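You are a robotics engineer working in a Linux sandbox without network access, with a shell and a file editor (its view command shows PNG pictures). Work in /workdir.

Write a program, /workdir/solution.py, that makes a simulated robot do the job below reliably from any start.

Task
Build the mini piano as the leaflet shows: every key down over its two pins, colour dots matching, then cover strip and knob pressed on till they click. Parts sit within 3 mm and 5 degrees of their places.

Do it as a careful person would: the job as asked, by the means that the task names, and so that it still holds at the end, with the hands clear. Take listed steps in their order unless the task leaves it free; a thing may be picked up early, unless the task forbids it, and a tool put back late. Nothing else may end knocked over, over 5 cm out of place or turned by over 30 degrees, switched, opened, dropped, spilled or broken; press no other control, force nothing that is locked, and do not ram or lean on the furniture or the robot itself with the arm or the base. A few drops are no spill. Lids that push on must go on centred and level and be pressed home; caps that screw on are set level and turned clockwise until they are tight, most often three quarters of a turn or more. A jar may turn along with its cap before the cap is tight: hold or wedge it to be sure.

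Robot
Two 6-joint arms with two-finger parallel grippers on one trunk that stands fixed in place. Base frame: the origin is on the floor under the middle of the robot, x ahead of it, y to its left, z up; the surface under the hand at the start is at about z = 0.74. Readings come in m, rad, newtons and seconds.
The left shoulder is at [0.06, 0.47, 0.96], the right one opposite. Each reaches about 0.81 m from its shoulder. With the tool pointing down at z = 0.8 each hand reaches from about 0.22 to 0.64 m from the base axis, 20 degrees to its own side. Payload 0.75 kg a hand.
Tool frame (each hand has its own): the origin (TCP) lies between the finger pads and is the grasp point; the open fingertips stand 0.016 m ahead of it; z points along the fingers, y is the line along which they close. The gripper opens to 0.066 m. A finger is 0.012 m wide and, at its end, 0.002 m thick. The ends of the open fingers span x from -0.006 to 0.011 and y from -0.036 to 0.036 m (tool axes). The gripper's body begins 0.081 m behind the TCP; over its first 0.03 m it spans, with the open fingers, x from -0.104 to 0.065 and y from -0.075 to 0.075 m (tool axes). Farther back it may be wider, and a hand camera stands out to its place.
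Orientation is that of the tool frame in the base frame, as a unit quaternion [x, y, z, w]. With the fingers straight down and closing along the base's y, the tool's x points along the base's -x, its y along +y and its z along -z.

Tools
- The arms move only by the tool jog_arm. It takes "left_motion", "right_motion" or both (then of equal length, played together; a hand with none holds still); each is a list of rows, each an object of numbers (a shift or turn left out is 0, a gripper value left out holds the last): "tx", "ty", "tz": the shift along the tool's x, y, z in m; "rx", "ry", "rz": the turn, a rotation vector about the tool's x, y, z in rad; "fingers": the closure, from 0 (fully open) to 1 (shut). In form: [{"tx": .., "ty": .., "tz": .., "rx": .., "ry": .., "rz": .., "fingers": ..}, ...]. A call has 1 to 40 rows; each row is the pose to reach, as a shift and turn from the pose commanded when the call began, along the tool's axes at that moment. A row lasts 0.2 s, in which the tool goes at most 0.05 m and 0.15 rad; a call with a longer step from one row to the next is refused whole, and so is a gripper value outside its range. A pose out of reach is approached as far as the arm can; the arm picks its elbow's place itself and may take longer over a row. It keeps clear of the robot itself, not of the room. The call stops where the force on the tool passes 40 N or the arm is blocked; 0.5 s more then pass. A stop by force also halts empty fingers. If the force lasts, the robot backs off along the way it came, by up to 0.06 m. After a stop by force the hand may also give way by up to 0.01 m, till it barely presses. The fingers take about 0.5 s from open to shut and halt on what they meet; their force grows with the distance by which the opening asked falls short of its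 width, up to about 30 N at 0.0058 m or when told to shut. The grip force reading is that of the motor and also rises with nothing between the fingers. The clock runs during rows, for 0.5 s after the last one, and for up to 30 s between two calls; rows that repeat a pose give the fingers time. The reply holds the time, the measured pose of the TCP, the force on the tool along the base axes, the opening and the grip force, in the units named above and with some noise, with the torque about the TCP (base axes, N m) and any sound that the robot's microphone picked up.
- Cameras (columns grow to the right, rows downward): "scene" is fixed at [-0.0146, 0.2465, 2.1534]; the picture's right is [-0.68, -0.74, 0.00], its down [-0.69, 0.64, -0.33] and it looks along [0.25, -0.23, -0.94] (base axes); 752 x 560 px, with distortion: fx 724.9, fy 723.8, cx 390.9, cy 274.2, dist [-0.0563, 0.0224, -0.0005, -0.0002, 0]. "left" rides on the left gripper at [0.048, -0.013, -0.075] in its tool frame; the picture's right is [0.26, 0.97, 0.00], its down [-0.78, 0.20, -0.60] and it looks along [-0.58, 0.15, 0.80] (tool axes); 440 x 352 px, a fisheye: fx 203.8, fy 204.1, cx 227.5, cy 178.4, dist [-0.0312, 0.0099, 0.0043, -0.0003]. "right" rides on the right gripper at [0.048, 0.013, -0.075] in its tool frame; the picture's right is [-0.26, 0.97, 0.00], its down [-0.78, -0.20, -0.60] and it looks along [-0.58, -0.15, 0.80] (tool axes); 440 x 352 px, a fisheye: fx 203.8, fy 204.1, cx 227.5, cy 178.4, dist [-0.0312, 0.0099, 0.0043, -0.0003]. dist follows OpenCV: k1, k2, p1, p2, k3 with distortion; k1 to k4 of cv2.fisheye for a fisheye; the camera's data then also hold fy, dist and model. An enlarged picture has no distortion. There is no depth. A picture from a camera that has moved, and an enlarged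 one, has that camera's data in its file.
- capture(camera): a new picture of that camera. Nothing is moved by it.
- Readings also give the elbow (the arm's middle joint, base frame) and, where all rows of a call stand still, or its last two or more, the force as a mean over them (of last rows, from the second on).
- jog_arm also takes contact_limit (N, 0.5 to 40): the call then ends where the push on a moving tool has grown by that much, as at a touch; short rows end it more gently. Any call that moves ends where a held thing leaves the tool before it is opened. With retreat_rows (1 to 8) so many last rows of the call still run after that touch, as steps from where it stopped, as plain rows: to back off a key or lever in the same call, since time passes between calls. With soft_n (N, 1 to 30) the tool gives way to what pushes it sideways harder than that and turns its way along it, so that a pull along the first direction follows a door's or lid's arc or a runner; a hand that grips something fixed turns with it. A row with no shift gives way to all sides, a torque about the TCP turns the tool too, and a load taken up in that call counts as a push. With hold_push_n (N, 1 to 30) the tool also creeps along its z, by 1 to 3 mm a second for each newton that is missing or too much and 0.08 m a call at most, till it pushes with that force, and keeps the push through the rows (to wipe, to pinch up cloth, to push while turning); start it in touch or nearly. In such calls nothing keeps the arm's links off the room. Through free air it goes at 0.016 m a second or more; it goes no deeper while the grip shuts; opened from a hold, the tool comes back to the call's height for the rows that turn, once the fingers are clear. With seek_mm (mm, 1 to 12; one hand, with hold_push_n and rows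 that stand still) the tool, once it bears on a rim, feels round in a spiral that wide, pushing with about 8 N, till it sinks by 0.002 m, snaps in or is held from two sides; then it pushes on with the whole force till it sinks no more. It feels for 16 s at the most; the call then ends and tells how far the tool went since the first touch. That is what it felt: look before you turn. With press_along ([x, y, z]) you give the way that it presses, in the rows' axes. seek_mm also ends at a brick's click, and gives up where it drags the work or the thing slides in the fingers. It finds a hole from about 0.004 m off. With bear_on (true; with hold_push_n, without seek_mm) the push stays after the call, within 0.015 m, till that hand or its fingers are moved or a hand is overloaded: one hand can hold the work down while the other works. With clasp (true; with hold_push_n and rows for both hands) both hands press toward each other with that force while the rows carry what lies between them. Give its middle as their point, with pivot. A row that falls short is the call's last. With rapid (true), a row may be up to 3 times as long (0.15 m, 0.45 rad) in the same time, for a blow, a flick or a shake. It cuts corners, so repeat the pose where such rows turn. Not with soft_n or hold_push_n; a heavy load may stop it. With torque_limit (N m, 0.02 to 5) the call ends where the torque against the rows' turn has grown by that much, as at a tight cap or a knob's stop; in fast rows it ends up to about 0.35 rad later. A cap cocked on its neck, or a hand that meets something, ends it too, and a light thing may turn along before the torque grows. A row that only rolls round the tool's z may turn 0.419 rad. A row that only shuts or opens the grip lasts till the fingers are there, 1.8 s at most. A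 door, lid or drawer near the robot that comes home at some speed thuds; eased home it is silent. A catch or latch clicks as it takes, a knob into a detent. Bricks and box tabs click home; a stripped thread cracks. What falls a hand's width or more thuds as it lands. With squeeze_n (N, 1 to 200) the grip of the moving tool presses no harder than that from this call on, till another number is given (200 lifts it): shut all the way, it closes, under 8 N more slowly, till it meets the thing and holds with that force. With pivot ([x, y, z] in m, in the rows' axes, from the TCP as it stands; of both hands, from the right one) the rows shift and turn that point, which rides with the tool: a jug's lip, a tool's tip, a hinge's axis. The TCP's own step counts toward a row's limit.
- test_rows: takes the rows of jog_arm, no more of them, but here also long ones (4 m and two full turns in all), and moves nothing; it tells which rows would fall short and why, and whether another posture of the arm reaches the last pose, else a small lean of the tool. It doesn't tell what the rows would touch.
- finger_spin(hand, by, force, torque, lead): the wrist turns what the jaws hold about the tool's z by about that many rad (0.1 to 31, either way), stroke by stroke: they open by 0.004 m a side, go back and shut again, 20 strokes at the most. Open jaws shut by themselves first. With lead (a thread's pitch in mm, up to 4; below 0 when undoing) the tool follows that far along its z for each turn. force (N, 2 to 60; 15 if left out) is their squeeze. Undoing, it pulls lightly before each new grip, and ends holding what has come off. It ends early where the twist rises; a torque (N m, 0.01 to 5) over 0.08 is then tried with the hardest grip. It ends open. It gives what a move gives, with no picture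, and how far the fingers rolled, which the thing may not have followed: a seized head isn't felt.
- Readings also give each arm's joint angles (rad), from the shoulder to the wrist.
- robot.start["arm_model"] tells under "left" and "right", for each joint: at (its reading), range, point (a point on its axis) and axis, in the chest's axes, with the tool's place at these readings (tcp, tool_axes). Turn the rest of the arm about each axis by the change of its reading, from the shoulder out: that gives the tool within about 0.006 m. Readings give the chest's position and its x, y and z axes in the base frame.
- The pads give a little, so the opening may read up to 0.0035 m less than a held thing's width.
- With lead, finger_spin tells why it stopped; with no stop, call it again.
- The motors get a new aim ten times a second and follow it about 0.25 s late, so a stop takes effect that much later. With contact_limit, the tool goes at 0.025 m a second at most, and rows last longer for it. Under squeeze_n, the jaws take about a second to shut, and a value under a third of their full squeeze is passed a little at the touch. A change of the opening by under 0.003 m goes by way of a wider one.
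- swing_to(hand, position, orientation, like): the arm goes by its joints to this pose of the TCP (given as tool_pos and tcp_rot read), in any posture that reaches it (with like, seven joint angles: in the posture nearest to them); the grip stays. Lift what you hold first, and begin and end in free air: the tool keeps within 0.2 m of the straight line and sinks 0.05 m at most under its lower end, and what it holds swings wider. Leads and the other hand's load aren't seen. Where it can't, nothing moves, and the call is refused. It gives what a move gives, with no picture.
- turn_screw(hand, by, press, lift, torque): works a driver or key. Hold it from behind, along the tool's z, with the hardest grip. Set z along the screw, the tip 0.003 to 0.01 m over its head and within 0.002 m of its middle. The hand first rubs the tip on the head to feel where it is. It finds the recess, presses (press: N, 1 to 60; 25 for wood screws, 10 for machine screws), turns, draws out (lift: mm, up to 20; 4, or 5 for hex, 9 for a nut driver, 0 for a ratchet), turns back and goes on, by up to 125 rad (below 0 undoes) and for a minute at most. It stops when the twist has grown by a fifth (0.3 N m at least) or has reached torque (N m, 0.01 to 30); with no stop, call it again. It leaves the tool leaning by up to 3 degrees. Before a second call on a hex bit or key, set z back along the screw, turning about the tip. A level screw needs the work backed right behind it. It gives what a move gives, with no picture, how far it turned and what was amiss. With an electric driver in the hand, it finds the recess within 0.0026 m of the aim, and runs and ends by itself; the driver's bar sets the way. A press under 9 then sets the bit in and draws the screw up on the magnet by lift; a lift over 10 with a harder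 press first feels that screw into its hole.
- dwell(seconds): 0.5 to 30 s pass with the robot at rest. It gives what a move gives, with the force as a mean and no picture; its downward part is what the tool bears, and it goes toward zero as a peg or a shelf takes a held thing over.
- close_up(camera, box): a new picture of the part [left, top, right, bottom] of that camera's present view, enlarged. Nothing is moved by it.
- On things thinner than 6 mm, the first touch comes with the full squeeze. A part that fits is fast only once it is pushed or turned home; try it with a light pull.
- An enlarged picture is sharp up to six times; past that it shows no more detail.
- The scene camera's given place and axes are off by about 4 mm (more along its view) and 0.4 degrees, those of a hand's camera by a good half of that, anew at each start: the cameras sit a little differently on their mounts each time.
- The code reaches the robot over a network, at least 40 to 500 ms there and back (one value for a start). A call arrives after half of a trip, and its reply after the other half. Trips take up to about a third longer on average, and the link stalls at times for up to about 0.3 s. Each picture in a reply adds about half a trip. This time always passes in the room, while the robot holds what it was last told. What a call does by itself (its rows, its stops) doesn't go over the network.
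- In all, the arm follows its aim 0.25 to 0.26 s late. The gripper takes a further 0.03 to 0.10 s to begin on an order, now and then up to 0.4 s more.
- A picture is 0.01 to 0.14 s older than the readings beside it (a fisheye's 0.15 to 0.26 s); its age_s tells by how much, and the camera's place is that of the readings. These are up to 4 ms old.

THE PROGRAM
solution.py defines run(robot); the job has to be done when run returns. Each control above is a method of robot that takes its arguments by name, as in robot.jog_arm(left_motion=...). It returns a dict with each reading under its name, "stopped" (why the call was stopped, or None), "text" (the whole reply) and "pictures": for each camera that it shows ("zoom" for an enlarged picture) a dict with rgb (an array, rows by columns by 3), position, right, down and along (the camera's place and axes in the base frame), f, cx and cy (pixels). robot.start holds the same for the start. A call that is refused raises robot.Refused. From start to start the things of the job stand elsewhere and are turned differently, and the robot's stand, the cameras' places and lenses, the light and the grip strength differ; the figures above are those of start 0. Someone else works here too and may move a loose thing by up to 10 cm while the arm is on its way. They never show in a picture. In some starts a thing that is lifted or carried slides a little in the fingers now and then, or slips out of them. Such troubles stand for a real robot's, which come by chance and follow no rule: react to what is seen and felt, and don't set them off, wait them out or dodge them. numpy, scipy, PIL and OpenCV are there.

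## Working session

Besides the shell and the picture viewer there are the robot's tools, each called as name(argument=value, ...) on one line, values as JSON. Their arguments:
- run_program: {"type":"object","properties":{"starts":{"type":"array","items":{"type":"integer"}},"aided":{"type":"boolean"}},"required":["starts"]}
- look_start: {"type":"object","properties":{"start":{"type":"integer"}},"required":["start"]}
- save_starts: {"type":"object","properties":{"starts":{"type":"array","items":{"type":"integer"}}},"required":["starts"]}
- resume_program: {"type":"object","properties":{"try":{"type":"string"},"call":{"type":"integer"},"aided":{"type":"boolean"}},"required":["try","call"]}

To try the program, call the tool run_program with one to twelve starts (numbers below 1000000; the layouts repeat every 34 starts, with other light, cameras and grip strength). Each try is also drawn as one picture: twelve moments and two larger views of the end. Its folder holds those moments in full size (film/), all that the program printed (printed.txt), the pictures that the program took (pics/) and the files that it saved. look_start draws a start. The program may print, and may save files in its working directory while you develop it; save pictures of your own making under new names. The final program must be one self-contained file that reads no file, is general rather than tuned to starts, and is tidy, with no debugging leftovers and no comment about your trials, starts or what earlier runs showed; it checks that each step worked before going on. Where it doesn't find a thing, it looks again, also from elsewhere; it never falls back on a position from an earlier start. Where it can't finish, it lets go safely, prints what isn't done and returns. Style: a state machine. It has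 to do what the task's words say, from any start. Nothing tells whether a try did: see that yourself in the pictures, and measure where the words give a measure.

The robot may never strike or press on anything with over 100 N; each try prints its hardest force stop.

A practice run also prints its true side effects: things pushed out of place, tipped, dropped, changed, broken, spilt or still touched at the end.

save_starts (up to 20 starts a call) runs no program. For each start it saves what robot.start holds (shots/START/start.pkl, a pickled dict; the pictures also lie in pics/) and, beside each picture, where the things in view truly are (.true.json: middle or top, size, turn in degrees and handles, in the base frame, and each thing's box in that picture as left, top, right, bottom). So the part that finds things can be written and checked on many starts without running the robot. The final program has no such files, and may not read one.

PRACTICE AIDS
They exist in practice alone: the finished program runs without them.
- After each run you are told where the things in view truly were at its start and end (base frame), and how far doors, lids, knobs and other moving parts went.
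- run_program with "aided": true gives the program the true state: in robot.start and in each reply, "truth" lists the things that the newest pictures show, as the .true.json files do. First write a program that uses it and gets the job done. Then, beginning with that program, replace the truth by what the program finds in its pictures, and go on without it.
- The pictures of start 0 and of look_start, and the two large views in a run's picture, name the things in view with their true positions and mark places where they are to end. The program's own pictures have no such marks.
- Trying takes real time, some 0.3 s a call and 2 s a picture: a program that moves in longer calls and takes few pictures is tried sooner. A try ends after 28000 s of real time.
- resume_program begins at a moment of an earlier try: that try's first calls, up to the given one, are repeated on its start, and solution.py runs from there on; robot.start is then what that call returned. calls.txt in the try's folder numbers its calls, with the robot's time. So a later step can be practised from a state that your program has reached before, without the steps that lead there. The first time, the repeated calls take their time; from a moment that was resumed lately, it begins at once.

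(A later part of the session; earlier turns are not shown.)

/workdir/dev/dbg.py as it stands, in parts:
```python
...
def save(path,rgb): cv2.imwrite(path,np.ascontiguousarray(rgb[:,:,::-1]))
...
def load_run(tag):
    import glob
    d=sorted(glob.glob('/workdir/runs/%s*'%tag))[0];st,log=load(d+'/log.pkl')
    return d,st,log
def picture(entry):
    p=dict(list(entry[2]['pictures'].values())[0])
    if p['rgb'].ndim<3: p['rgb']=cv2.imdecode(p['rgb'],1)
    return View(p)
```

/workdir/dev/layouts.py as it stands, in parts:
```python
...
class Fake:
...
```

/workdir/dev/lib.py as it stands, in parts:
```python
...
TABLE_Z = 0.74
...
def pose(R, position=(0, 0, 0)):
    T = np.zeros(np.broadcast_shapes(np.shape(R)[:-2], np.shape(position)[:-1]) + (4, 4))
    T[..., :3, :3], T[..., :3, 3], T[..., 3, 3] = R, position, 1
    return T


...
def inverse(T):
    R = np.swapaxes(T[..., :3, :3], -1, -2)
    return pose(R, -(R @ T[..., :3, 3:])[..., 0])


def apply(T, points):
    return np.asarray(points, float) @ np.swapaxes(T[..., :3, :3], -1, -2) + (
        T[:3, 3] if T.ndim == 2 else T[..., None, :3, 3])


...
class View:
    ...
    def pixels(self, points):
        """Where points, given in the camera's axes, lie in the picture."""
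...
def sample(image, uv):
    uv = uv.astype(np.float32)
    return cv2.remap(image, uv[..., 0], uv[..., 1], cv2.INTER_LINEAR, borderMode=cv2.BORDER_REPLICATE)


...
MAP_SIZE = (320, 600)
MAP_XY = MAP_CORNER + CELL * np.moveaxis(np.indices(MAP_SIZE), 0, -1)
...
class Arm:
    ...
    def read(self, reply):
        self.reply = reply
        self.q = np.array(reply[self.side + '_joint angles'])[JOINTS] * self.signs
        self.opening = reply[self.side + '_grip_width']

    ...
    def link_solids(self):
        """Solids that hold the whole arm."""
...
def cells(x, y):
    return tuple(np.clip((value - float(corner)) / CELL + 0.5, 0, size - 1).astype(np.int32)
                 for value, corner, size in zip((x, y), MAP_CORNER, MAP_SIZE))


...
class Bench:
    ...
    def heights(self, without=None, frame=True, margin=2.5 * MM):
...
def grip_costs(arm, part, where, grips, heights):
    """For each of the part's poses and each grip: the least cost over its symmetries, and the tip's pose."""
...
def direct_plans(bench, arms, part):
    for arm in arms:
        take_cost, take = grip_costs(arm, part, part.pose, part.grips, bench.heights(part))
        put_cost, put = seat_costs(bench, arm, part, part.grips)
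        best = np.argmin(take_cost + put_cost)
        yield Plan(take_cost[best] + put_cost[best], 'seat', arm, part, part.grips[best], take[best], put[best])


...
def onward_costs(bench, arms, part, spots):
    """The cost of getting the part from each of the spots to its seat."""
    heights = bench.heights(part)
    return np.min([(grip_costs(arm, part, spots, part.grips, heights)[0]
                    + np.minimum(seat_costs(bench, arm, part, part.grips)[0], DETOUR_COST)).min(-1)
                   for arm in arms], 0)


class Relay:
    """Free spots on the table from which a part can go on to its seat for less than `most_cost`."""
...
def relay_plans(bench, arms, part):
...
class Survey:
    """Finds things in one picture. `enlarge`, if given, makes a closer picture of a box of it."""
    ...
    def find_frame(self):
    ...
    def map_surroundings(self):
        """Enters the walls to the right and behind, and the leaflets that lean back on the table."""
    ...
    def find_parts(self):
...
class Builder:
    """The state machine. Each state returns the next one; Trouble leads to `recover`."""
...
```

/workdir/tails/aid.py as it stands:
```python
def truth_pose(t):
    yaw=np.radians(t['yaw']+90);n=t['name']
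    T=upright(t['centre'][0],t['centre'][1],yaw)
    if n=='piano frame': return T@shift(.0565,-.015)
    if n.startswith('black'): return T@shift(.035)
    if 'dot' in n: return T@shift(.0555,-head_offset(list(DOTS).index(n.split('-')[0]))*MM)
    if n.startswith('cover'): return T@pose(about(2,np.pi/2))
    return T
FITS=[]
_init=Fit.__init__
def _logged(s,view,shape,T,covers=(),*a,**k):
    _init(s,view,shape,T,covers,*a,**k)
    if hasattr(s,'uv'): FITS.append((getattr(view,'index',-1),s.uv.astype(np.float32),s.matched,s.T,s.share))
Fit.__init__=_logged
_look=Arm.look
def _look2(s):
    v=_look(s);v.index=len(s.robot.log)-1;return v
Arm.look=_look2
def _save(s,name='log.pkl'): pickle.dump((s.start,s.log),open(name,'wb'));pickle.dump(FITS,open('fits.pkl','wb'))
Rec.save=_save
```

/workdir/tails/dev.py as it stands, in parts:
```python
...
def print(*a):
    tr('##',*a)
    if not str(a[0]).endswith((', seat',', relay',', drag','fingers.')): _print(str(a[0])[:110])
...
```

```bash
cd /workdir; cp -r src src_run021; tail -60 runs/021_start46/trace.txt | cut -c1-200; grep -n "unfound\|meas 1[89]" runs/021_start46/trace.txt | head -30
```

```text
[240] 573s  frame 0.87/369 [-0.1 -0.7  1.3 -2.  -2.2  1.2]
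[240] 573s  ERR [-0.7  1.  26.9 -0.7  1.2 27.6]
[242] 576s  load 0.75/105 [-0.  -0.   0.   0.  -0.1 -0.4] at [-94.6  -4.7  12. ] w 22.1
[242] 576s  frame 0.88/383 [ 0.2  0.2  0.2 -0.1 -0.3  1.2]
[242] 576s  ERR [-1.1  0.7 29.3 -1.1  0.8 30. ]
[244] 580s  load 0.77/105 [ 0.   0.  -0.   0.1  0.1  0.6] at [-94.6  -4.7  12. ] w 22.1
[244] 580s  frame 0.88/390 [ 0.2 -0.2 -0.2  0.6 -0.5 -2.7]
[244] 580s  ERR [-0.2  0.6 30.5 -0.2  0.3 30.6]
[246] 583s  load 0.71/105 [ 0.  -0.   0.   0.4 -0.3  0.7] at [-94.6  -4.6  12. ] w 22.1
[246] 583s  frame 0.86/307 [ 0.5  1.   0.7  2.  -1.3  3.5]
[246] 583s  ERR [-0.  -0.6 19.6  0.  -1.1 20. ]
[248] 586s  load 0.75/105 [ 0.   0.1 -0.1  0.2  0.8  0.5] at [-94.6  -4.7  12.1] w 22.1
[248] 586s  frame 0.86/300 [-1.2 -0.5 -1.6 -1.2  1.8 -2.9]
[248] 586s  ERR [-0.3  0.4 18.4 -0.3  0.4 19.6]
[248] 586s -> release
[251] 594s -> check_seat
[252] 594s  frame 0.74/868 [0.8 0.1 0.4 0.6 1.  0.4]
[252] 594s -> choose
[252] 594s ## orange key: right arm, seat
[252] 594s -> approach cost 0.1 grip [-94.    0.    9.6] z [ 1.2  0.  -9.9] x -1.0 src [ 591.4 -335.9] goal [528.6 -29.6]
[255] 607s  sight 0.97/127 [ 4.6  0.4  2.3 -0.8  0.2 -4.8] tip [-3.8  0.6 57.5]
[255] 607s  cal 0.97 [ 4.6  0.4  2.3 -0.8  0.2 -4.8] -> [ 3.9  0.5  2.1 -1.   0.3 -4.9]
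[255] 607s -> grasp
[257] 610s  sight 0.85/136 [ 0.1 -0.7 -0.4 -1.5  0.7 -2.6] tip [ 0.9  0.7 18.2]
[259] 613s  sight 0.79/136 [ 0.2 -0.1  0.5 -0.6 -2.2  0.9] tip [0.7 0.1 0.5]
[262] 619s  load 0.75/121 [ 0.1 -0.4  0.1  0.2 -1.3 -6.8] at [-93.4  -0.2  10.2] w 21.9
[262] 619s -> line_up
[264] 625s  load 0.73/123 [-0.1  0.3 -0.1  0.6  0.7  2.6] at [-93.3  -0.3  10.2] w 21.9
[264] 625s  frame 0.91/389 [ 1.1  0.9  0.   6.7 -3.1  1.9]
[264] 625s  ERR [-0.7 -0.8 60.  -0.7 -0.9 60.4]
[264] 625s -> lower
[266] 629s  load 0.83/127 [-0.  -0.2  0.   0.1 -1.  -0.2] at [-93.3  -0.1  10.2] w 21.9
[266] 629s  frame 0.86/403 [-0.1 -0.4  0.4 -0.2 -1.1 -2.3]
[266] 629s  ERR [ 0.2  0.1 30.5  0.2  0.6 31.6]
[268] 633s  load 0.82/123 [-0.  -0.3  0.  -0.9  0.4 -2.9] at [-93.3  -0.2  10.2] w 21.9
[268] 633s  frame 0.89/397 [ 0.6  0.2 -0.   2.  -0.9 -0.6]
[268] 633s  ERR [-1.  -0.8 17.8 -0.9 -0.2 19.5]
[270] 637s  load 0.86/124 [ 0.  -0.  -0.1 -0.2 -0.7  1.1] at [-93.3  -0.   10.3] w 21.9
[270] 637s  frame 0.84/369 [-0.2 -0.7 -0.5 -2.9  0.9  1. ]
[270] 637s  ERR [ 0.3  0.7 18.9  0.4  1.  20. ]
[272] 640s  load 0.84/123 [-0.   0.   0.1  0.1  0.7 -0.8] at [-93.3  -0.2  10.2] w 21.9
[272] 640s  frame 0.87/393 [ 0.1  0.4  0.7  2.8 -0.8 -1.1]
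[272] 640s  ERR [-0.5 -0.5 17.8 -0.5 -0.2 19.3]
[274] 645s  load 0.86/124 [-0.  -0.1 -0.  -0.3 -0.4 -0.2] at [-93.3  -0.1  10.2] w 21.9
[274] 645s  frame 0.85/403 [-0.4 -0.4 -0.5 -1.9  0.3  0.6]
[274] 645s  ERR [-0.8 -0.7  6.6 -0.8 -0.6  8.5]
[274] 645s -> release
[277] 652s -> check_seat
[278] 652s  frame 0.74/915 [-0.2  0.3 -0.2 -0.7  1.9  0.1]
[278] 652s -> choose
[278] 652s -> survey
[281] 660s    meas 186 0.74 [608.2 258.6]
[281] 660s  unfound []
[281] 660s -> choose
[281] 660s -> survey
[283] 660s    meas 186 0.73 [608.2 258.6]
[283] 660s  unfound []
[283] 660s -> choose
[283] 660s -> finish
[283] 660s ## Not fitted: yellow key, green key, teal key, blue key, purple key, pink key, cover strip, knob.
2:[6] 11s    meas 188 0.99 [ 650.5 -414.6]
3:[7] 11s    meas 188 0.84 [601.1 208.6]
4:[8] 11s    meas 190 0.74 [404.5  92.3]
5:[9] 11s    meas 190 0.99 [ 294.6 -472.9]
6:[10] 11s    meas 186 0.73 [608.2 258.6]
7:[11] 11s    meas 188 0.77 [441.4 302.4]
8:[12] 11s    meas 190 0.98 [ 591.4 -335.9]
9:[13] 11s    meas 186 0.77 [436.4 166.5]
17:[20] 11s  unfound []
296:[281] 660s    meas 186 0.74 [608.2 258.6]
297:[281] 660s  unfound []
300:[283] 660s    meas 186 0.73 [608.2 258.6]
301:[283] 660s  unfound []
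```

```bash
cd /workdir && for s in 71 78; do echo == $s; awk '/## knob/{p=1} p' runs/021_start$s/trace.txt | cut -c1-190 | grep -v "frame \|rival"; done
```

```text
== 71
[644] 1236s ## knob: right arm, seat
[644] 1236s -> approach cost 0.3 grip [0.  0.  9.5] z [-2.8 -0.  -9.6] x 1.0 src [ 569.8 -290.4] goal [433.6  18.3]
[646] 1240s  sight 0.98/48 [ 0.2  0.3  4.2  0.2 -0.1 -0.2] tip [ 0.1 -0.7 53.9]
[646] 1240s  cal 0.98 [ 0.2  0.3  4.2  0.2 -0.1 -0.2] -> [ 0.2  0.3  4.1  0.2 -0.2 -0.2]
[646] 1240s -> grasp
[648] 1242s  sight 0.94/48 [ 0.4  0.2 -0.3 -0.1 -0.3  0. ] tip [ 0.3 -0.8 24.3]
[650] 1245s  sight 0.94/48 [ 0.3  0.  -0.4 -0.2 -0.7 -0.1] tip [ 0.9 -2.7  3.5]
[652] 1247s  sight 0.90/48 [-0.2  0.  -0.1  0.1 -0.7 -0.4] tip [ 0.5 -0.3  0.5]
[655] 1252s  load 1.00/34 [ 0.  -0.3 -0.7  0.  -0.5 -0. ] at [ 0.5  0.3 10.6] w 20.7
[655] 1252s -> line_up
[658] 1259s  load 1.00/34 [-0.1 -0.1 -0.1 -0.  -0.4 -0. ] at [ 0.6  0.4 10.7] w 20.5
[658] 1259s  ERR [-2.1 -3.5 57. ]
[658] 1259s -> lower
[660] 1262s  load 1.00/34 [ 0.1  0.   0.   0.1  0.  -0. ] at [ 0.6  0.4 10.7] w 20.7
[660] 1262s  ERR [ 0.1  0.9 25. ]
[662] 1265s  load 1.00/34 [-0.  0.  0. -0.  0. -0.] at [ 0.6  0.3 10.7] w 20.7
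[662] 1265s  ERR [-0.4 -0.9 22.1]
[664] 1267s  load 1.00/34 [ 0. -0.  0. -0.  0. -0.] at [ 0.5  0.3 10.7] w 20.7
[664] 1267s  ERR [-0.2  0.4 22.7]
[666] 1269s  load 1.00/34 [-0.  0.  0.  0.  0. -0.] at [ 0.6  0.3 10.7] w 20.7
[666] 1269s  ERR [ 0.5  0.3 13.6]
[668] 1272s  load 1.00/34 [-0.  -0.  -0.  -0.  -0.2  0. ] at [ 0.6  0.4 10.7] w 20.4
[668] 1272s  ERR [ 1.2  1.  13.4]
[670] 1274s  load 1.00/34 [-0.  -0.  -0.  -0.1 -0.1  0. ] at [ 0.6  0.4 10.7] w 20.4
[670] 1274s  ERR [ 1.   0.7 13.3]
[672] 1277s  load 1.00/34 [ 0.  0.  0. -0.  0. -0.] at [ 0.6  0.4 10.7] w 20.4
[672] 1277s  ERR [-0.4 -0.1 12.2]
[674] 1280s  load 0.74/35 [ 0.8 -0.  -0.2  0.1  0.7  0. ] at [-0.2  0.4 10.9] w 20.7
[674] 1280s  ERR [ 0.3  0.5 12.2]
[676] 1282s  load 0.54/35 [-0.4 -0.1  0.1 -0.2 -0.2  0.1] at [ 0.2  0.5 10.9] w 20.7
[676] 1282s  ERR [0.1 0.1 8.7]
[676] 1282s -> press
[682] 1297s ## Trouble in press: the knob does not click
[683] 1300s -> set_down
[685] 1304s ## The knob has slid in the fingers.
[685] 1304s  load 0.91/35 [   2.8    0.5   -1.1   -0.4 -390.6   -0.2] at [ 2.2 -0.  12.1] w 20.7
[690] 1315s -> check_spot
[691] 1315s  sight 1.00/48 [ 2.6 -0.1  2.8 -0.  -0.2 -0. ] tip [ 0.3 -1.  63.8]
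[691] 1315s -> choose
[691] 1315s ## knob: left arm, seat
[691] 1315s -> approach cost 0.1 grip [0.  0.  8.6] z [-1.2  0.  -9.9] x -1.0 src [343.   23.5] goal [433.6  18.3]
[694] 1328s  sight 1.00/32 [ 0.  -0.2  3.1  0.  -0.   0. ] tip [ 0.9  0.2 56.2]
[694] 1328s  cal 1.00 [ 0.  -0.2  3.1  0.  -0.   0. ] -> [ 0.  -0.2  3.   0.1  0.   0. ]
[694] 1328s -> grasp
[696] 1331s  sight 1.00/32 [ 0.2 -0.4 -0.1  0.   0.1 -0. ] tip [ 0.  -0.8 21.2]
[698] 1334s  sight 1.00/32 [-0.2 -0.4 -0.6  0.1  0.2 -0. ] tip [ 0.4 -1.   0.4]
[701] 1338s  load 1.00/32 [-0.1 -0.5 -0.4  0.1  0.1  0. ] at [0.5 0.5 9.4] w 20.9
[701] 1338s -> line_up
[703] 1342s  load 1.00/32 [ 0.   0.  -0.  -0.1  0.   0. ] at [0.5 0.5 9.4] w 20.9
[703] 1342s  ERR [ 0.2 -0.7 58.5]
[703] 1342s -> lower
[705] 1345s  load 1.00/32 [-0.  0. -0.  0.  0. -0.] at [0.5 0.5 9.4] w 20.9
[705] 1345s  ERR [-0.3 -0.  20.7]
[707] 1347s  load 1.00/32 [0. 0. 0. 0. 0. 0.] at [0.5 0.5 9.4] w 20.9
[707] 1347s  ERR [ 0.2 -0.4 14.1]
[709] 1350s  load 1.00/32 [ 0. -0. -0. -0.  0.  0.] at [0.5 0.5 9.4] w 20.9
[709] 1350s  ERR [ 1.  -0.4  8.3]
[709] 1350s -> press
[710] 1353s !! ['heard: snap']
[711] 1354s -> release
[714] 1359s -> check_seat
[715] 1359s -> choose
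[715] 1359s -> finish
[716] 1367s ## The piano is built.
== 78
[543] 1235s ## knob: right arm, seat
[543] 1235s -> approach cost 0.1 grip [0.  0.  8.6] z [-1.2 -0.  -9.9] x 1.0 src [ 551.3 -333.8] goal [379.4  20.5]
[545] 1240s  sight 0.97/38 [-0.6  1.1  1.2  0.  -0.  -0.1] tip [-0.3 -1.7 59.8]
[545] 1240s  cal 0.97 [-0.6  1.1  1.2  0.  -0.  -0.1] -> [-0.6  1.   1.1 -0.  -0.1 -0.1]
[545] 1240s -> grasp
[547] 1243s  sight 0.90/48 [ 1.1  0.9 -0.6 -0.  -0.4 -0.2] tip [-0.1 -1.4 22. ]
[549] 1246s  sight 0.83/48 [-0.2  0.1 -0.7 -0.3 -0.6  0.1] tip [0.1 1.  0.2]
[552] 1251s  load 1.00/34 [-0.7 -0.2 -0.4  0.  -0.5 -0. ] at [0.8 0.2 9.2] w 21.1
[552] 1251s -> line_up
[554] 1260s  load 1.00/34 [-0.2 -0.  -0.1  0.1 -0.3 -0. ] at [0.9 0.3 9.3] w 21.0
[554] 1260s  ERR [-0.2 -0.5 56.6]
[554] 1260s -> lower
[556] 1264s  load 1.00/33 [-0.  0.  0. -0.  0.  0.] at [0.9 0.3 9.3] w 21.0
[556] 1264s  ERR [ 0.  -0.2 25.7]
[558] 1267s  load 1.00/33 [ 0. -0.  0. -0.  0.  0.] at [0.9 0.3 9.3] w 21.0
[558] 1267s  ERR [ 0.1 -1.2 16.9]
[560] 1270s  load 1.00/33 [-0.2  0.  -0.  -0.1 -0.4 -0. ] at [1.1 0.3 9.3] w 21.0
[560] 1270s  ERR [ 0.6  0.4 13.1]
[562] 1274s  load 0.67/33 [ 0.7 -0.  -0.1 -0.   0.6  0. ] at [0.4 0.3 9.3] w 20.7
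[562] 1274s  ERR [ 0.4 -0.2  6.1]
[562] 1274s -> press
[568] 1290s ## Trouble in press: the knob does not click
[569] 1293s -> set_down
[571] 1300s ## The knob has slid in the fingers.
[571] 1300s  load 1.00/33 [   3.5    0.4    1.1   -0.1 -287.4   -0.4] at [-0.6 -0.1  8.8] w 20.6
[576] 1312s -> check_spot
[577] 1312s  sight 0.96/48 [ 1.9 -0.3  5.3 -0.1  0.1  0. ] tip [ 0.9  0.1 57.9]
[577] 1312s -> choose
[577] 1312s ## knob: left arm, seat
[577] 1312s -> approach cost 0.0 grip [0. 0. 8.] z [  0.   0. -10.] x -1.0 src [295.3  23.5] goal [379.4  20.5]
[580] 1327s  sight 1.00/32 [-0.1  0.8  2.7 -0.  -0.1  0. ] tip [ 0.4  1.1 57.4]
[580] 1327s  cal 1.00 [-0.1  0.8  2.7 -0.  -0.1  0. ] -> [-0.1  0.7  2.6 -0.2 -0.1  0. ]
[580] 1327s -> grasp
[582] 1330s  sight 0.94/48 [-0.6 -0.9  0.2  0.1  0.1  0.2] tip [ 1.7 -0.4 21.2]
[584] 1333s  sight 0.88/48 [-0.2  0.3 -0.1  0.4  0.5  0.9] tip [-0.8  0.7 -2.1]
[586] 1336s  sight 0.92/48 [-0.2  0.5 -0.3  0.4  0.6  1. ] tip [ 0.2 -0.7 -0. ]
[589] 1342s  load 1.00/32 [ 0.3 -0.1  0.1 -0.   0.   0. ] at [-0.1  0.1  7.9] w 20.5
[589] 1342s -> line_up
[591] 1347s  load 1.00/32 [ 0.1 -0.  -0.1 -0.   0.2  0. ] at [-0.2  0.2  8. ] w 20.5
[591] 1347s  ERR [ 0.3 -2.5 57.8]
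[591] 1347s -> lower
[593] 1351s  load 1.00/32 [ 0.  -0.   0.   0.1 -0.  -0. ] at [-0.2  0.2  8. ] w 20.5
[593] 1351s  ERR [-0.7  0.7 21.6]
[595] 1354s  load 1.00/32 [-0.  0. -0. -0. -0.  0.] at [-0.2  0.2  8. ] w 20.5
[595] 1354s  ERR [ 0.5 -0.8 15. ]
[597] 1357s  load 1.00/32 [ 0.   0.  -0.  -0.   0.1  0. ] at [-0.2  0.2  8. ] w 20.5
[597] 1357s  ERR [-0.9  1.1 13.7]
[599] 1360s  load 1.00/32 [ 0.  0.  0. -0. -0.  0.] at [-0.2  0.2  8. ] w 20.5
[599] 1360s  ERR [-0.6  0.6 13.9]
[601] 1363s  load 1.00/32 [ 0. -0.  0. -0. -0. -0.] at [-0.2  0.2  8. ] w 20.5
[601] 1363s  ERR [ 0.2 -0.7  5.4]
[601] 1363s -> press
[602] 1367s !! ['heard: snap']
[603] 1369s -> release
[606] 1374s -> check_seat
[607] 1374s -> choose
[607] 1374s -> finish
[608] 1382s ## The piano is built.
```

```bash
cd /workdir && for d in runs/019_start4 runs/020* runs/021*; do awk -v d=$d '/## knob:/{printf "\n%s %s ", substr(d,6), $5; p=1} /-> approach/&&p{printf "z%s%s x%s | ", $12,$13,$16} p&&/ERR/{s=$0; sub(/.*ERR /,"",s); if (n++>=0) printf "%s", s} p&&/snap/{printf " SNAP"} p&&/Trouble/{printf " TROUBLE"}' $d/trace.txt; done | sed 's/  */ /g' | cut -c1-330
cat > tmp/x.py <<'E'
import sys,time; sys.path.insert(0,'/workdir/dev')
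from layouts import *
d,st,log=load_run('021_start46');R=Fake(st);B=Builder(R)
for i,e in enumerate(log):
    if e[0]=='capture' and e[1]['camera']=='scene': break
    if 'left_joint angles' in e[2]: [a.read(e[2]) for a in B.arms]
v=picture(log[i]);Z=[(np.array(l[1]['box']),l) for l in log[:21] if l[0]=='close_up']
def enlarge(box):
    b,z=min(Z,key=lambda z:abs(z[0]-box).sum());return picture(z) if abs(b-box).max()<45 else v
S=Survey(B.bench,v,v.T,[p@v.T for a in B.arms for p in a.link_solids()],enlarge);S.find_frame();S.map_surroundings();S.find_parts()
b=B.bench
for p in b.parts[:7]: p.placed=True
p=b.parts[7];print(p.name,p.pose[:2,3],b.right_end)
print([x.cost for x in direct_plans(b,B.arms,p)],onward_costs(b,B.arms,p,p.pose[None]))
r=Relay(b,B.arms,p);print(len(r.spots),np.sort(r.costs)[:5])
for a in B.arms: print(np.sort(grip_costs(a,p,p.pose,p.spare_grips,r.heights)[0])[:5])
print([x.cost for x in relay_plans(b,B.arms,p)])
print(open(d+'/trace.txt').read().count('left arm'))
E
python3 tmp/x.py; grep -n "##\|tips\|cal .*->" runs/021_start46/trace.txt | cut -c1-150 | head -50
```

```text
019_start4 right zz[-4.1 xx | [-2.4 -1. 59.4][ 0.3 1. 22.6][-0.2 0.1 23.4][-0.8 -0.2 14.4][-1. 0.2 4.8] SNAP
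020_start34 right z[-1.2-0. x1.0 | [ 1.9 -2.7 59.5][-0.2 0.9 22.2][ 0.5 -0.7 22.4][-1.4 -0.7 12.7][ 0.3 -0. 12.3][1. 0.5 9.8][ 0.4 -0.6 5.4] SNAP
020_start51 right z[2.8 xx | [-0.6 2. 59.2][-0.2 -1.4 23.1][-1.2 -1.6 21.3][-0.5 -0.1 20.3][-1.2 -1.5 11.7][-0.5 -1. 14.2][ 0.3 -0.3 14.1][-0.4 -0.5 5.7] SNAP
020_start56 right z[-1.2-0. x1.0 | [-0.8 0.9 62.9][-0.5 0.9 22.2][-0.9 -0.3 22.6][ 0.6 0.9 15. ][-0.5 -0.2 15.1][0.7 0.7 9.3][-0.3 0. 4.4] SNAP
020_start58 right z[0. xx | [ 4. -1.8 59.3][ 0.1 0.8 23.6][ 0.1 -0.7 19.9][-0.4 -1.5 12. ][ 0.8 -0.2 13.3][ 0.8 -0.5 5.8] SNAP
020_start62 right z[0. xx | [ 2. 0.8 60.9][-0.1 -1.1 19.3][-0.7 -1.8 19.5][-0.2 -1.5 23.8][-1.1 -2.2 22.4][-0.4 -1. 20.9][-0.1 -0.6 14. ][ 0.6 -0.7 4.4] SNAP
021_start40 right z[0. xx | [ 4.1 0.5 59.8][-1.7 -1.4 21.5][ 0.6 -0.6 21.8][ 0.1 -0.1 12.5][ 1.2 -0.5 5.6] SNAP
021_start49 right z[-2.8-0. x1.0 | [-0.4 -0.9 58.4][-1. -0.6 22.1][ 0.2 -0.8 22.6][ 0. -0.4 12.7][ 0.1 -0.2 10.5][-1.2 -1.3 4.1] SNAP
021_start60 right z[-2.8-0. x1.0 | [-2.9 -0.7 58.5][-0.2 -0.7 22.1][-1.2 -1.9 14. ][ 0. -0.1 14.6][-0.1 0.3 11. ][-1.3 -1.4 5.4] SNAP
021_start68 right z[-1.2-0. x1.0 | [ 1.3 -2.4 58.9][ 0.5 -0.4 23.5][-0.5 -0.2 13.1][ 1.7 -0.4 5.7] SNAP
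021_start71 right z[-2.8-0. x1.0 | [-2.1 -3.5 57. ][ 0.1 0.9 25. ][-0.4 -0.9 22.1][-0.2 0.4 22.7][ 0.5 0.3 13.6][ 1.2 1. 13.4][ 1. 0.7 13.3][-0.4 -0.1 12.2][ 0.3 0.5 12.2][0.1 0.1 8.7] TROUBLE
021_start71 left z[-1.20. x-1.0 | [ 0.2 -0.7 58.5][-0.3 -0. 20.7][ 0.2 -0.4 14.1][ 1. -0.4 8.3] SNAP
021_start75 right z[-2.8-0. x1.0 | [-1.8 -2.8 59.4][ 0. 0.3 22.8][-1.2 -1.2 12.9][ 1. 0.4 15.2][-0.9 0.1 14.6][ 0.9 1.2 11.9][ 0.4 1. 11. ][-0.5 -1.2 13.6][ 0.2 -0. 23.5][-1. -1.1 12.9][ 0.4 0.5 14.2][-0.1 0.5 9.9][-0.2 0.7 9.2][ 0.6 0.5 14.6][0. 0.3 8.9] SNAP
021_start78 right z[-1.2-0. x1.0 | [-0.2 -0.5 56.6][ 0. -0.2 25.7][ 0.1 -1.2 16.9][ 0.6 0.4 13.1][ 0.4 -0.2 6.1] TROUBLE
021_start78 left z[0. xx | [ 0.3 -2.5 57.8][-0.7 0.7 21.6][ 0.5 -0.8 15. ][-0.9 1.1 13.7][-0.6 0.6 13.9][ 0.2 -0.7 5.4] SNAP
yellow key [0.6 0.3] -0.6174999999999999
[np.float64(inf), np.float64(3.3722112817014978)] [3.4]
1363 [0.1 0.1 0.1 0.1 0.1]
[inf inf inf inf inf]
[0.1 0.1 0.1 0.1 0.2]
[np.float64(inf)]
3
19:[30] 75s  tips True [ 3.   0.7 -2.4 -0.5 -0.1  0. ]
20:[30] 75s  cal 0.92 [  2.2 -17.6  -0.8 -79.6 -39.7  58.2] -> [-0.1 -0.   0.  -0.6 -0.9  0. ]
21:[30] 75s  cal 0.92 [ -2.6  -4.2  -1.7 -14.4   3.2  -3. ] -> [-0.5 -0.8  0.  -4.3  0.9  1.9]
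22:[30] 75s  cal 0.93 [ -1.6  -3.   -1.4 -14.4   2.9 -13.3] -> [-1.5 -0.5 -0.4 -5.  -1.9 -5.6]
23:[30] 75s  cal 0.95 [  0.7  -1.9   0.8  -3.  -12.6   0.8] -> [ 0.5 -1.1  0.5 -1.8 -9.6  1.9]
25:[30] 75s ## black key: right arm, seat
28:[32] 81s  cal 0.77 [ 1.7 -0.7 -1.  -0.1  0.1 -3.7] -> [ 1.4 -0.5 -0.9 -0.1  0.1 -3.7]
54:[53] 128s ## black key: right arm, seat
57:[55] 134s  cal 0.81 [  5.    3.1   1.3  -1.2  -0.1 -13.2] -> [  3.1   2.5   1.   -0.8  -0.1 -13.4]
68:[67] 159s ## The black key has slid in the fingers.
92:[91] 233s  tips True [ 0.   1.  -3.9 -0.   0.1  0.1]
93:[91] 233s  cal 0.89 [ -5.6  -5.3  -4.6  42.2 -21.6 -39.2] -> [ 0.  -0.1  0.   1.   0.   0.2]
94:[91] 233s  cal 0.87 [-2.5  1.5 -2.1 -0.5  7.3 -0.6] -> [-1.   0.6 -0.7  0.1  2.8  0.8]
95:[91] 233s  cal 0.89 [ 0.7  0.4  1.1 -1.8 -6.9 -3.5] -> [ 0.2  0.4  0.5  0.4 -3.7 -2.1]
96:[91] 233s  cal 0.81 [ -0.5  -3.5   3.5  -5.7 -10.2  -3.2] -> [-0.4 -2.4  2.1 -1.7 -6.5 -1.3]
98:[91] 233s ## black key: left arm, relay
101:[93] 239s  cal 0.86 [-8.6  1.5 -0.5 -0.7  0.1 -1.1] -> [-7.6  0.8 -0.6 -1.7  0.3 -1.4]
113:[111] 274s ## black key: right arm, seat
116:[114] 288s  cal 0.82 [ 0.1  2.6 -1.7 -0.3  0.1 -6.8] -> [ 0.1  2.3 -1.6 -0.6 -0.2 -6.9]
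142:[138] 334s ## black key: left arm, relay
145:[141] 350s  cal 0.68 [-3.5 -2.6 -1.6 -0.3  0.   8.3] -> [-2.7 -2.5 -1.4 -0.2 -0.3  8.2]
156:[157] 383s ## black key: right arm, seat
159:[160] 397s  cal 0.79 [-0.7  3.2 -0.5 -0.2 -0.1  4.9] -> [-0.7  2.9 -0.5 -0.5 -0.2  4.7]
186:[182] 441s ## black key: right arm, relay
189:[185] 453s  cal 0.92 [-1.7 -1.6  0.8 -0.1 -0.1  5.4] -> [-1.4 -1.6  0.8  0.1 -0.3  5.3]
201:[204] 489s ## black key: right arm, seat
204:[206] 497s  cal 0.79 [-2.  -1.  -0.5 -0.1  0.1  7.8] -> [-1.8 -0.9 -0.4 -0.1  0.1  7.8]
230:[226] 537s ## red key: left arm, seat
233:[229] 550s  cal 0.93 [ 2.  -1.1  3.2  1.4 -1.   6. ] -> [ 1.3 -0.4  2.3  1.2 -0.2  5.6]
263:[252] 594s ## orange key: right arm, seat
266:[255] 607s  cal 0.97 [ 4.6  0.4  2.3 -0.8  0.2 -4.8] -> [ 3.9  0.5  2.1 -1.   0.3 -4.9]
304:[283] 660s ## Not fitted: yellow key, green key, teal key, blue key, purple key, pink key, cover strip, knob.
```

```bash
cd /workdir && cat >> tmp/x.py <<'E'
for i,e in enumerate(log):
    if 'left_joint angles' in e[2]: [a.read(e[2]) for a in B.arms]
    if e[0]=='capture' and e[1]['camera']=='scene': v=picture(e);cov=[p@v.T for a in B.arms for p in a.link_solids()]
S=Survey(B.bench,v,v.T,cov,enlarge);S.find_parts()
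r=Relay(b,B.arms,p);print(len(r.spots),np.sort(r.costs)[:5]);print([x.cost for x in relay_plans(b,B.arms,p)])
uv=v.pixels(apply(inverse(v.T),np.dstack([MAP_XY,np.full(MAP_SIZE,TABLE_Z+.015)])));im=sample(v.rgb,uv).copy();m=im.copy()
m[b.bare]=m[b.bare]//2+(0,100,0);H=b.heights(p,margin=0);m[H>0]=m[H>0]//2+(120,0,0)
c=apply(r.spots,p.middle[None])[:,0];m[cells(*c[r.costs<2.4].T[:2])]=255
save('/workdir/tmp/b.png',cv2.resize(np.vstack([im[::-1,::-1],m[::-1,::-1]]),None,fx=1.7,fy=1.7))
E
python3 tmp/x.py
```

```text
yellow key [0.6 0.3] -0.6174999999999999
[np.float64(inf), np.float64(3.3722112817014978)] [3.4]
1363 [0.1 0.1 0.1 0.1 0.1]
[inf inf inf inf inf]
[0.1 0.1 0.1 0.1 0.2]
[np.float64(inf)]
3
4336 [0.1 0.1 0.1 0.1 0.1]
[np.float64(inf)]
```

View /workdir/tmp/b.png

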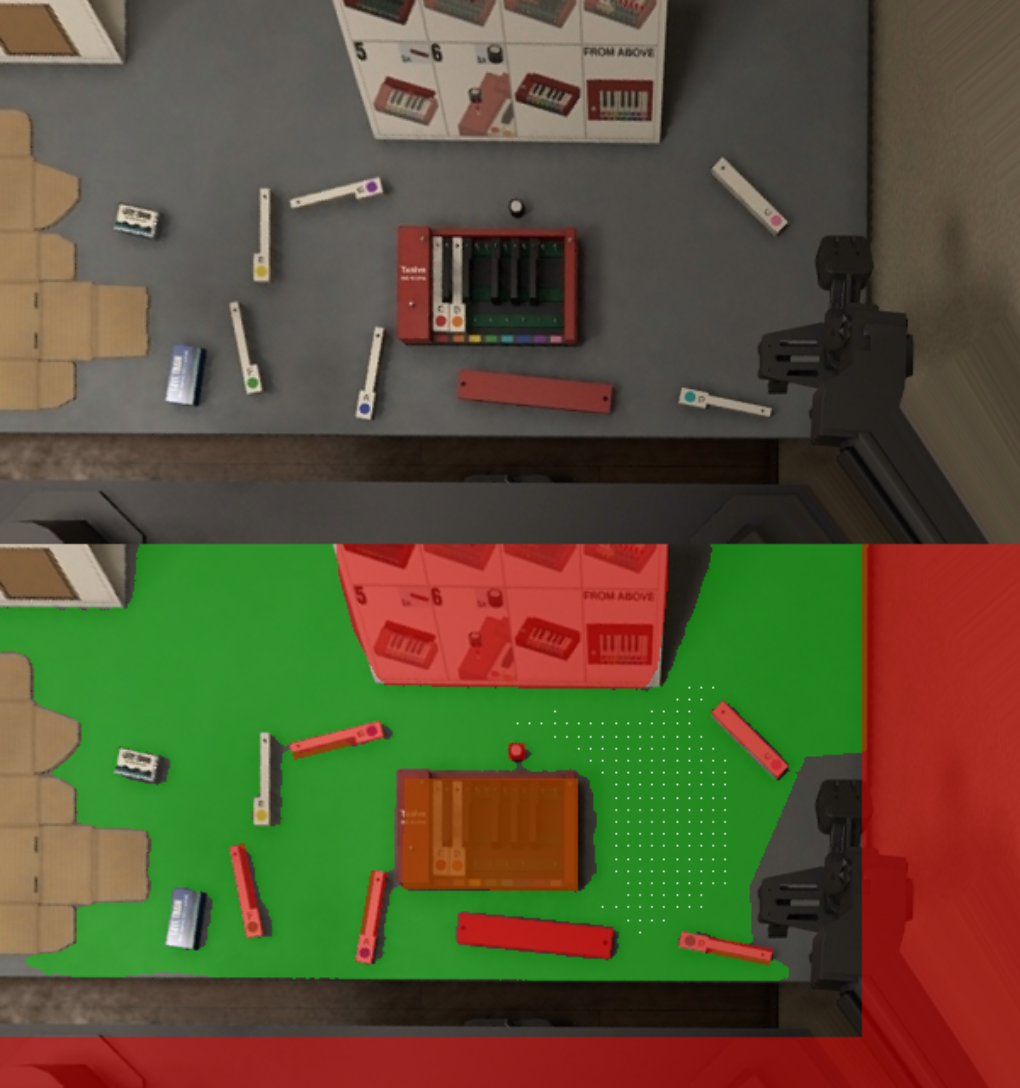

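```bash
cd /workdir && grep -n "Trouble\|slid\|not down" runs/021*/trace.txt | cut -c1-140; cat tmp/seg.sh; grep -n -B22 -A12 "Trouble in grasp" runs/021_start71/trace.txt | cut -c1-170 | grep -v "meas\|rival" | head -120
```

```text
runs/021_start40/trace.txt:336:[321] 583s ## The yellow key has slid in the fingers.
runs/021_start46/trace.txt:68:[67] 159s ## The black key has slid in the fingers.
runs/021_start49/trace.txt:371:[359] 682s ## The teal key has slid in the fingers.
runs/021_start49/trace.txt:611:[573] 1060s ## The knob has slid in the fingers.
runs/021_start60/trace.txt:94:[100] 221s ## The black key has slid in the fingers.
runs/021_start60/trace.txt:192:[177] 384s ## The black key has slid in the fingers.
runs/021_start68/trace.txt:97:[100] 188s ## The black key has slid in the fingers.
runs/021_start68/trace.txt:221:[188] 343s ## The black key has slid in the fingers.
runs/021_start71/trace.txt:87:[94] 177s ## Trouble in grasp: the fingers do not get down round the black key
runs/021_start71/trace.txt:124:[131] 242s ## Trouble in lower: the black key is not to be seen in the fingers
runs/021_start71/trace.txt:127:[135] 256s ## The black key has slid in the fingers.
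runs/021_start71/trace.txt:173:[181] 351s ## The black key has slid in the fingers.
runs/021_start71/trace.txt:218:[211] 408s ## The black key has slid in the fingers.
runs/021_start71/trace.txt:275:[270] 521s ## Trouble in grasp: the fingers do not get down round the black key
runs/021_start71/trace.txt:317:[313] 611s ## The black key has slid in the fingers.
runs/021_start71/trace.txt:469:[447] 865s ## The teal key has slid in the fingers.
runs/021_start71/trace.txt:723:[682] 1297s ## Trouble in press: the knob does not click
runs/021_start71/trace.txt:726:[685] 1304s ## The knob has slid in the fingers.
runs/021_start75/trace.txt:397:[368] 782s ## The blue key has slid in the fingers.
runs/021_start75/trace.txt:408:[374] 792s ## The blue key has slid in the fingers.
runs/021_start75/trace.txt:613:[557] 1157s ## The knob has slid in the fingers.
runs/021_start78/trace.txt:559:[505] 1156s ## The purple key has slid in the fingers.
runs/021_start78/trace.txt:629:[568] 1290s ## Trouble in press: the knob does not click
runs/021_start78/trace.txt:632:[571] 1300s ## The knob has slid in the fingers.
#!/bin/bash
# seg.sh RUN from to : compact trace segment
awk -v a=$2 -v b=$3 '{i=substr($1,2,length($1)-2)+0} i>=a&&i<=b' /workdir/runs/$1/trace.txt | tr -s ' ' | sed -E 's/\[ /[/g; s/ \]/]/g; s/^\[([0-9]+)\] [0-9]+s/\1/; s/\. / /g; s/\.\]/]/g' | grep -Ev "${4:-zzzz}" | cut -c1-120
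65-[64] 113s -> release
66-[67] 118s -> check_seat
67-[68] 118s  frame 0.91/235 [ 0.4 -0.9  1.2 -2.1 -3.4  2.2]
68-[68] 118s -> choose
69-[78] 157s  tips True [ 1.1 -1.5 -1.7 -0.1  0.1 -0.3]
70-[78] 157s  cal 0.91 [ -2.3  13.6  -0.8  45.2 -14.4 -37. ] -> [-0.1 -0.  -0.   0.7 -1.  -0.2]
71-[78] 157s  cal 0.92 [ -4.1  -1.9   0.4 -17.8   2.5  -4.2] -> [-2.2 -0.4  0.3 -9.1 -0.9 -3.4]
72-[78] 157s  cal 0.90 [  0.8  -0.1   0.6  -8.1 -12.9   5.5] -> [ 0.4 -0.1  0.3 -7.2 -5.1  3.5]
73-[78] 157s  cal 0.94 [ 0.8 -2.8  1.  -5.1 -6.3 -2.5] -> [ 0.6 -1.9  0.6 -3.4 -4.5 -1.1]
74-[78] 157s -> choose
75-[78] 157s ## black key: right arm, seat
76-[78] 157s -> approach cost 0.8 grip [-45.    0.   11.2] z [ 4.1 -0.  -9.1] x 1.0 src [ 628.9 -134.1] goal [ 523.1 -123.9]
77-[80] 161s  sight 0.66/168 [ 0.4  0.9 -2.1  0.2  0.2 -8.5] tip [-3.7  1.3 61. ]
78-[80] 161s  cal 0.66 [ 0.4  0.9 -2.1  0.2  0.2 -8.5] -> [ 0.4  0.9 -1.9  0.2 -0.1 -8.5]
79-[80] 161s -> grasp
80-[82] 163s  sight 0.76/148 [-0.5  0.8  0.1 -0.5  0.2  3.7] tip [-0.8 -1.2 24.1]
81-[84] 166s  sight 0.76/156 [-0.5 -0.5  1.1 -0.8 -0.2 -0.3] tip [-0.4  3.  -6. ]
82-[86] 169s  sight 0.65/154 [ 0.5  0.8  0.2 -0.5 -0.3  5. ] tip [ 1.1 -1.6  4.5]
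83-[88] 171s  sight 0.76/154 [ 0.  -1.3  0.7 -0.9  0.1 -4.2] tip [ 1.  -1.5  5. ]
84-[90] 173s  sight 0.78/155 [-0.7  0.6 -0.5 -0.6  0.5  0.2] tip [-1.6  2.4 -4.8]
85-[92] 175s  sight 0.82/155 [-0.3 -0.2 -0.3 -0.9  0.   2.1] tip [ 1.8 -2.9  3.9]
86-[94] 177s  sight 0.76/155 [ 0.2  0.1  0.7 -0.9 -0.3 -0.3] tip [-0.7  2.5 -4.3]
87:[94] 177s ## Trouble in grasp: the fingers do not get down round the black key
88-[97] 182s -> survey
90-[100] 189s  unfound []
91-[100] 189s -> choose
92-[100] 189s ## black key: right arm, seat
93-[100] 189s -> approach cost 1.5 grip [-45.    0.   11.2] z [ 4.1  0.  -9.1] x -1.0 src [ 628.9 -134.1] goal [ 523.1 -123.9]
94-[102] 202s  sight 0.89/152 [2.3 1.5 0.8 0.9 0.6 7.7] tip [-4.2 -0.7 59.6]
95-[102] 202s  cal 0.89 [2.3 1.5 0.8 0.9 0.6 7.7] -> [2.  1.5 0.7 0.3 0.6 7.5]
96-[102] 202s -> grasp
97-[104] 204s  sight 0.84/154 [ 0.4  1.2 -0.5  0.7  1.3 -0.9] tip [-1.2  0.4 27.2]
98-[106] 207s  sight 0.85/136 [ 0.2 -0.8  0.2  0.4  0.6 -2. ] tip [ 0.3  1.1 -2.2]
99-[108] 209s  sight 0.87/140 [-0.2  0.4 -0.8 -0.3  1.  -2.8] tip [ 1.3 -0.2  1.7]
--
253-[247] 480s  frame 0.79/441 [-0.  -0.5 -0.2 -2.3 -1.2  1.7]
254-[247] 480s  ERR [-0.4 -0.6 13.  -0.4 -0.8 13.1]
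256-[249] 483s  load 0.79/130 [-0.1  0.  -0.1  0.1  0.2 -0.1] at [-45.7  -0.    9.6] w 11.9
257-[249] 483s  frame 0.74/418 [ 0.1  0.3 -0.6  0.7 -0.8  0.7]
258-[249] 483s  ERR [-0.7 -0.3  1.5 -0.7 -0.7  1.5]
259-[249] 483s -> release
260-[252] 488s -> check_seat
261-[253] 488s  frame 0.86/602 [-0.2 -0.8  0.4 -0.4 -1.   0.1]
262-[253] 488s -> choose
263-[253] 488s ## black key: left arm, relay
264-[253] 488s -> approach cost 5.7 grip [-68.    0.   20.5] z [ 6.3 -0.  -7.8] x 1.0 src [652.4 -40.3] goal [292.  162.6]
265-[256] 505s  sight 0.87/176 [-1.3 -1.9 -0.4  0.   0.   3.1] tip [-0.5 -0.4 60.1]
266-[256] 505s  cal 0.87 [-1.3 -1.9 -0.4  0.   0.   3.1] -> [-1.3 -1.8 -0.4  0.   0.   3.2]
267-[256] 505s -> grasp
268-[258] 507s  sight 0.68/176 [-0.6  1.4 -0.6 -0.4  0.3 -1.2] tip [ 1.6 -0.4 18.3]
269-[260] 510s  sight 0.80/163 [-0.6  0.2 -0.3 -0.1  0.2 -1.9] tip [ 2.4 -0.8  6.8]
270-[262] 512s  sight 0.83/153 [ 0.1  0.2 -0.3  0.   0.4 -0.6] tip [ 2.7 -0.5  7.1]
271-[264] 514s  sight 0.80/157 [ 0.4 -0.  -0.   0.3  0.1  0.2] tip [ 3.  -0.5  7.2]
272-[266] 517s  sight 0.82/153 [ 0.5 -0.5  0.3  0.2 -0.2 -1.2] tip [ 2.1 -0.2  7.5]
273-[268] 519s  sight 0.84/158 [-0.1  0.3 -0.1  0.2  0.2  1.4] tip [ 2.3 -0.5  7.5]
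274-[270] 521s  sight 0.83/156 [-0.7  0.1 -0.3  0.1  0.4 -0.6] tip [ 3.2 -0.2  6.4]
275:[270] 521s ## Trouble in grasp: the fingers do not get down round the black key
276-[273] 526s -> survey
278-[276] 534s  unfound []
279-[276] 534s -> choose
280-[276] 534s ## black key: left arm, relay
281-[276] 534s -> approach cost 6.6 grip [-68.    0.   21.7] z [ 6.3 -1.1 -7.7] x -1.0 src [652.4 -40.3] goal [ 301.1 -284.2]
282-[278] 546s  sight 0.91/186 [ 2.7 -0.1  0.4  0.5 -0.1  0.8] tip [-3.6  0.6 60.4]
283-[278] 546s  cal 0.91 [ 2.7 -0.1  0.4  0.5 -0.1  0.8] -> [ 2.6 -0.1  0.3  0.7 -0.1  0.9]
284-[278] 546s -> grasp
285-[280] 548s  sight 0.80/147 [-0.2  0.5 -0.   1.  -0.9  3.9] tip [ 0.3  0.6 18.4]
286-[282] 551s  sight 0.51/49 [0.1 0.7 0.  0.1 0.1 0.2] tip [ 0.3 -1.   0.1]
287-[285] 555s  load 0.76/46 [  0.   -0.7   0.2 -22.   -0.1   0.4] at [-67.8   0.2  21.7] w 10.5
```

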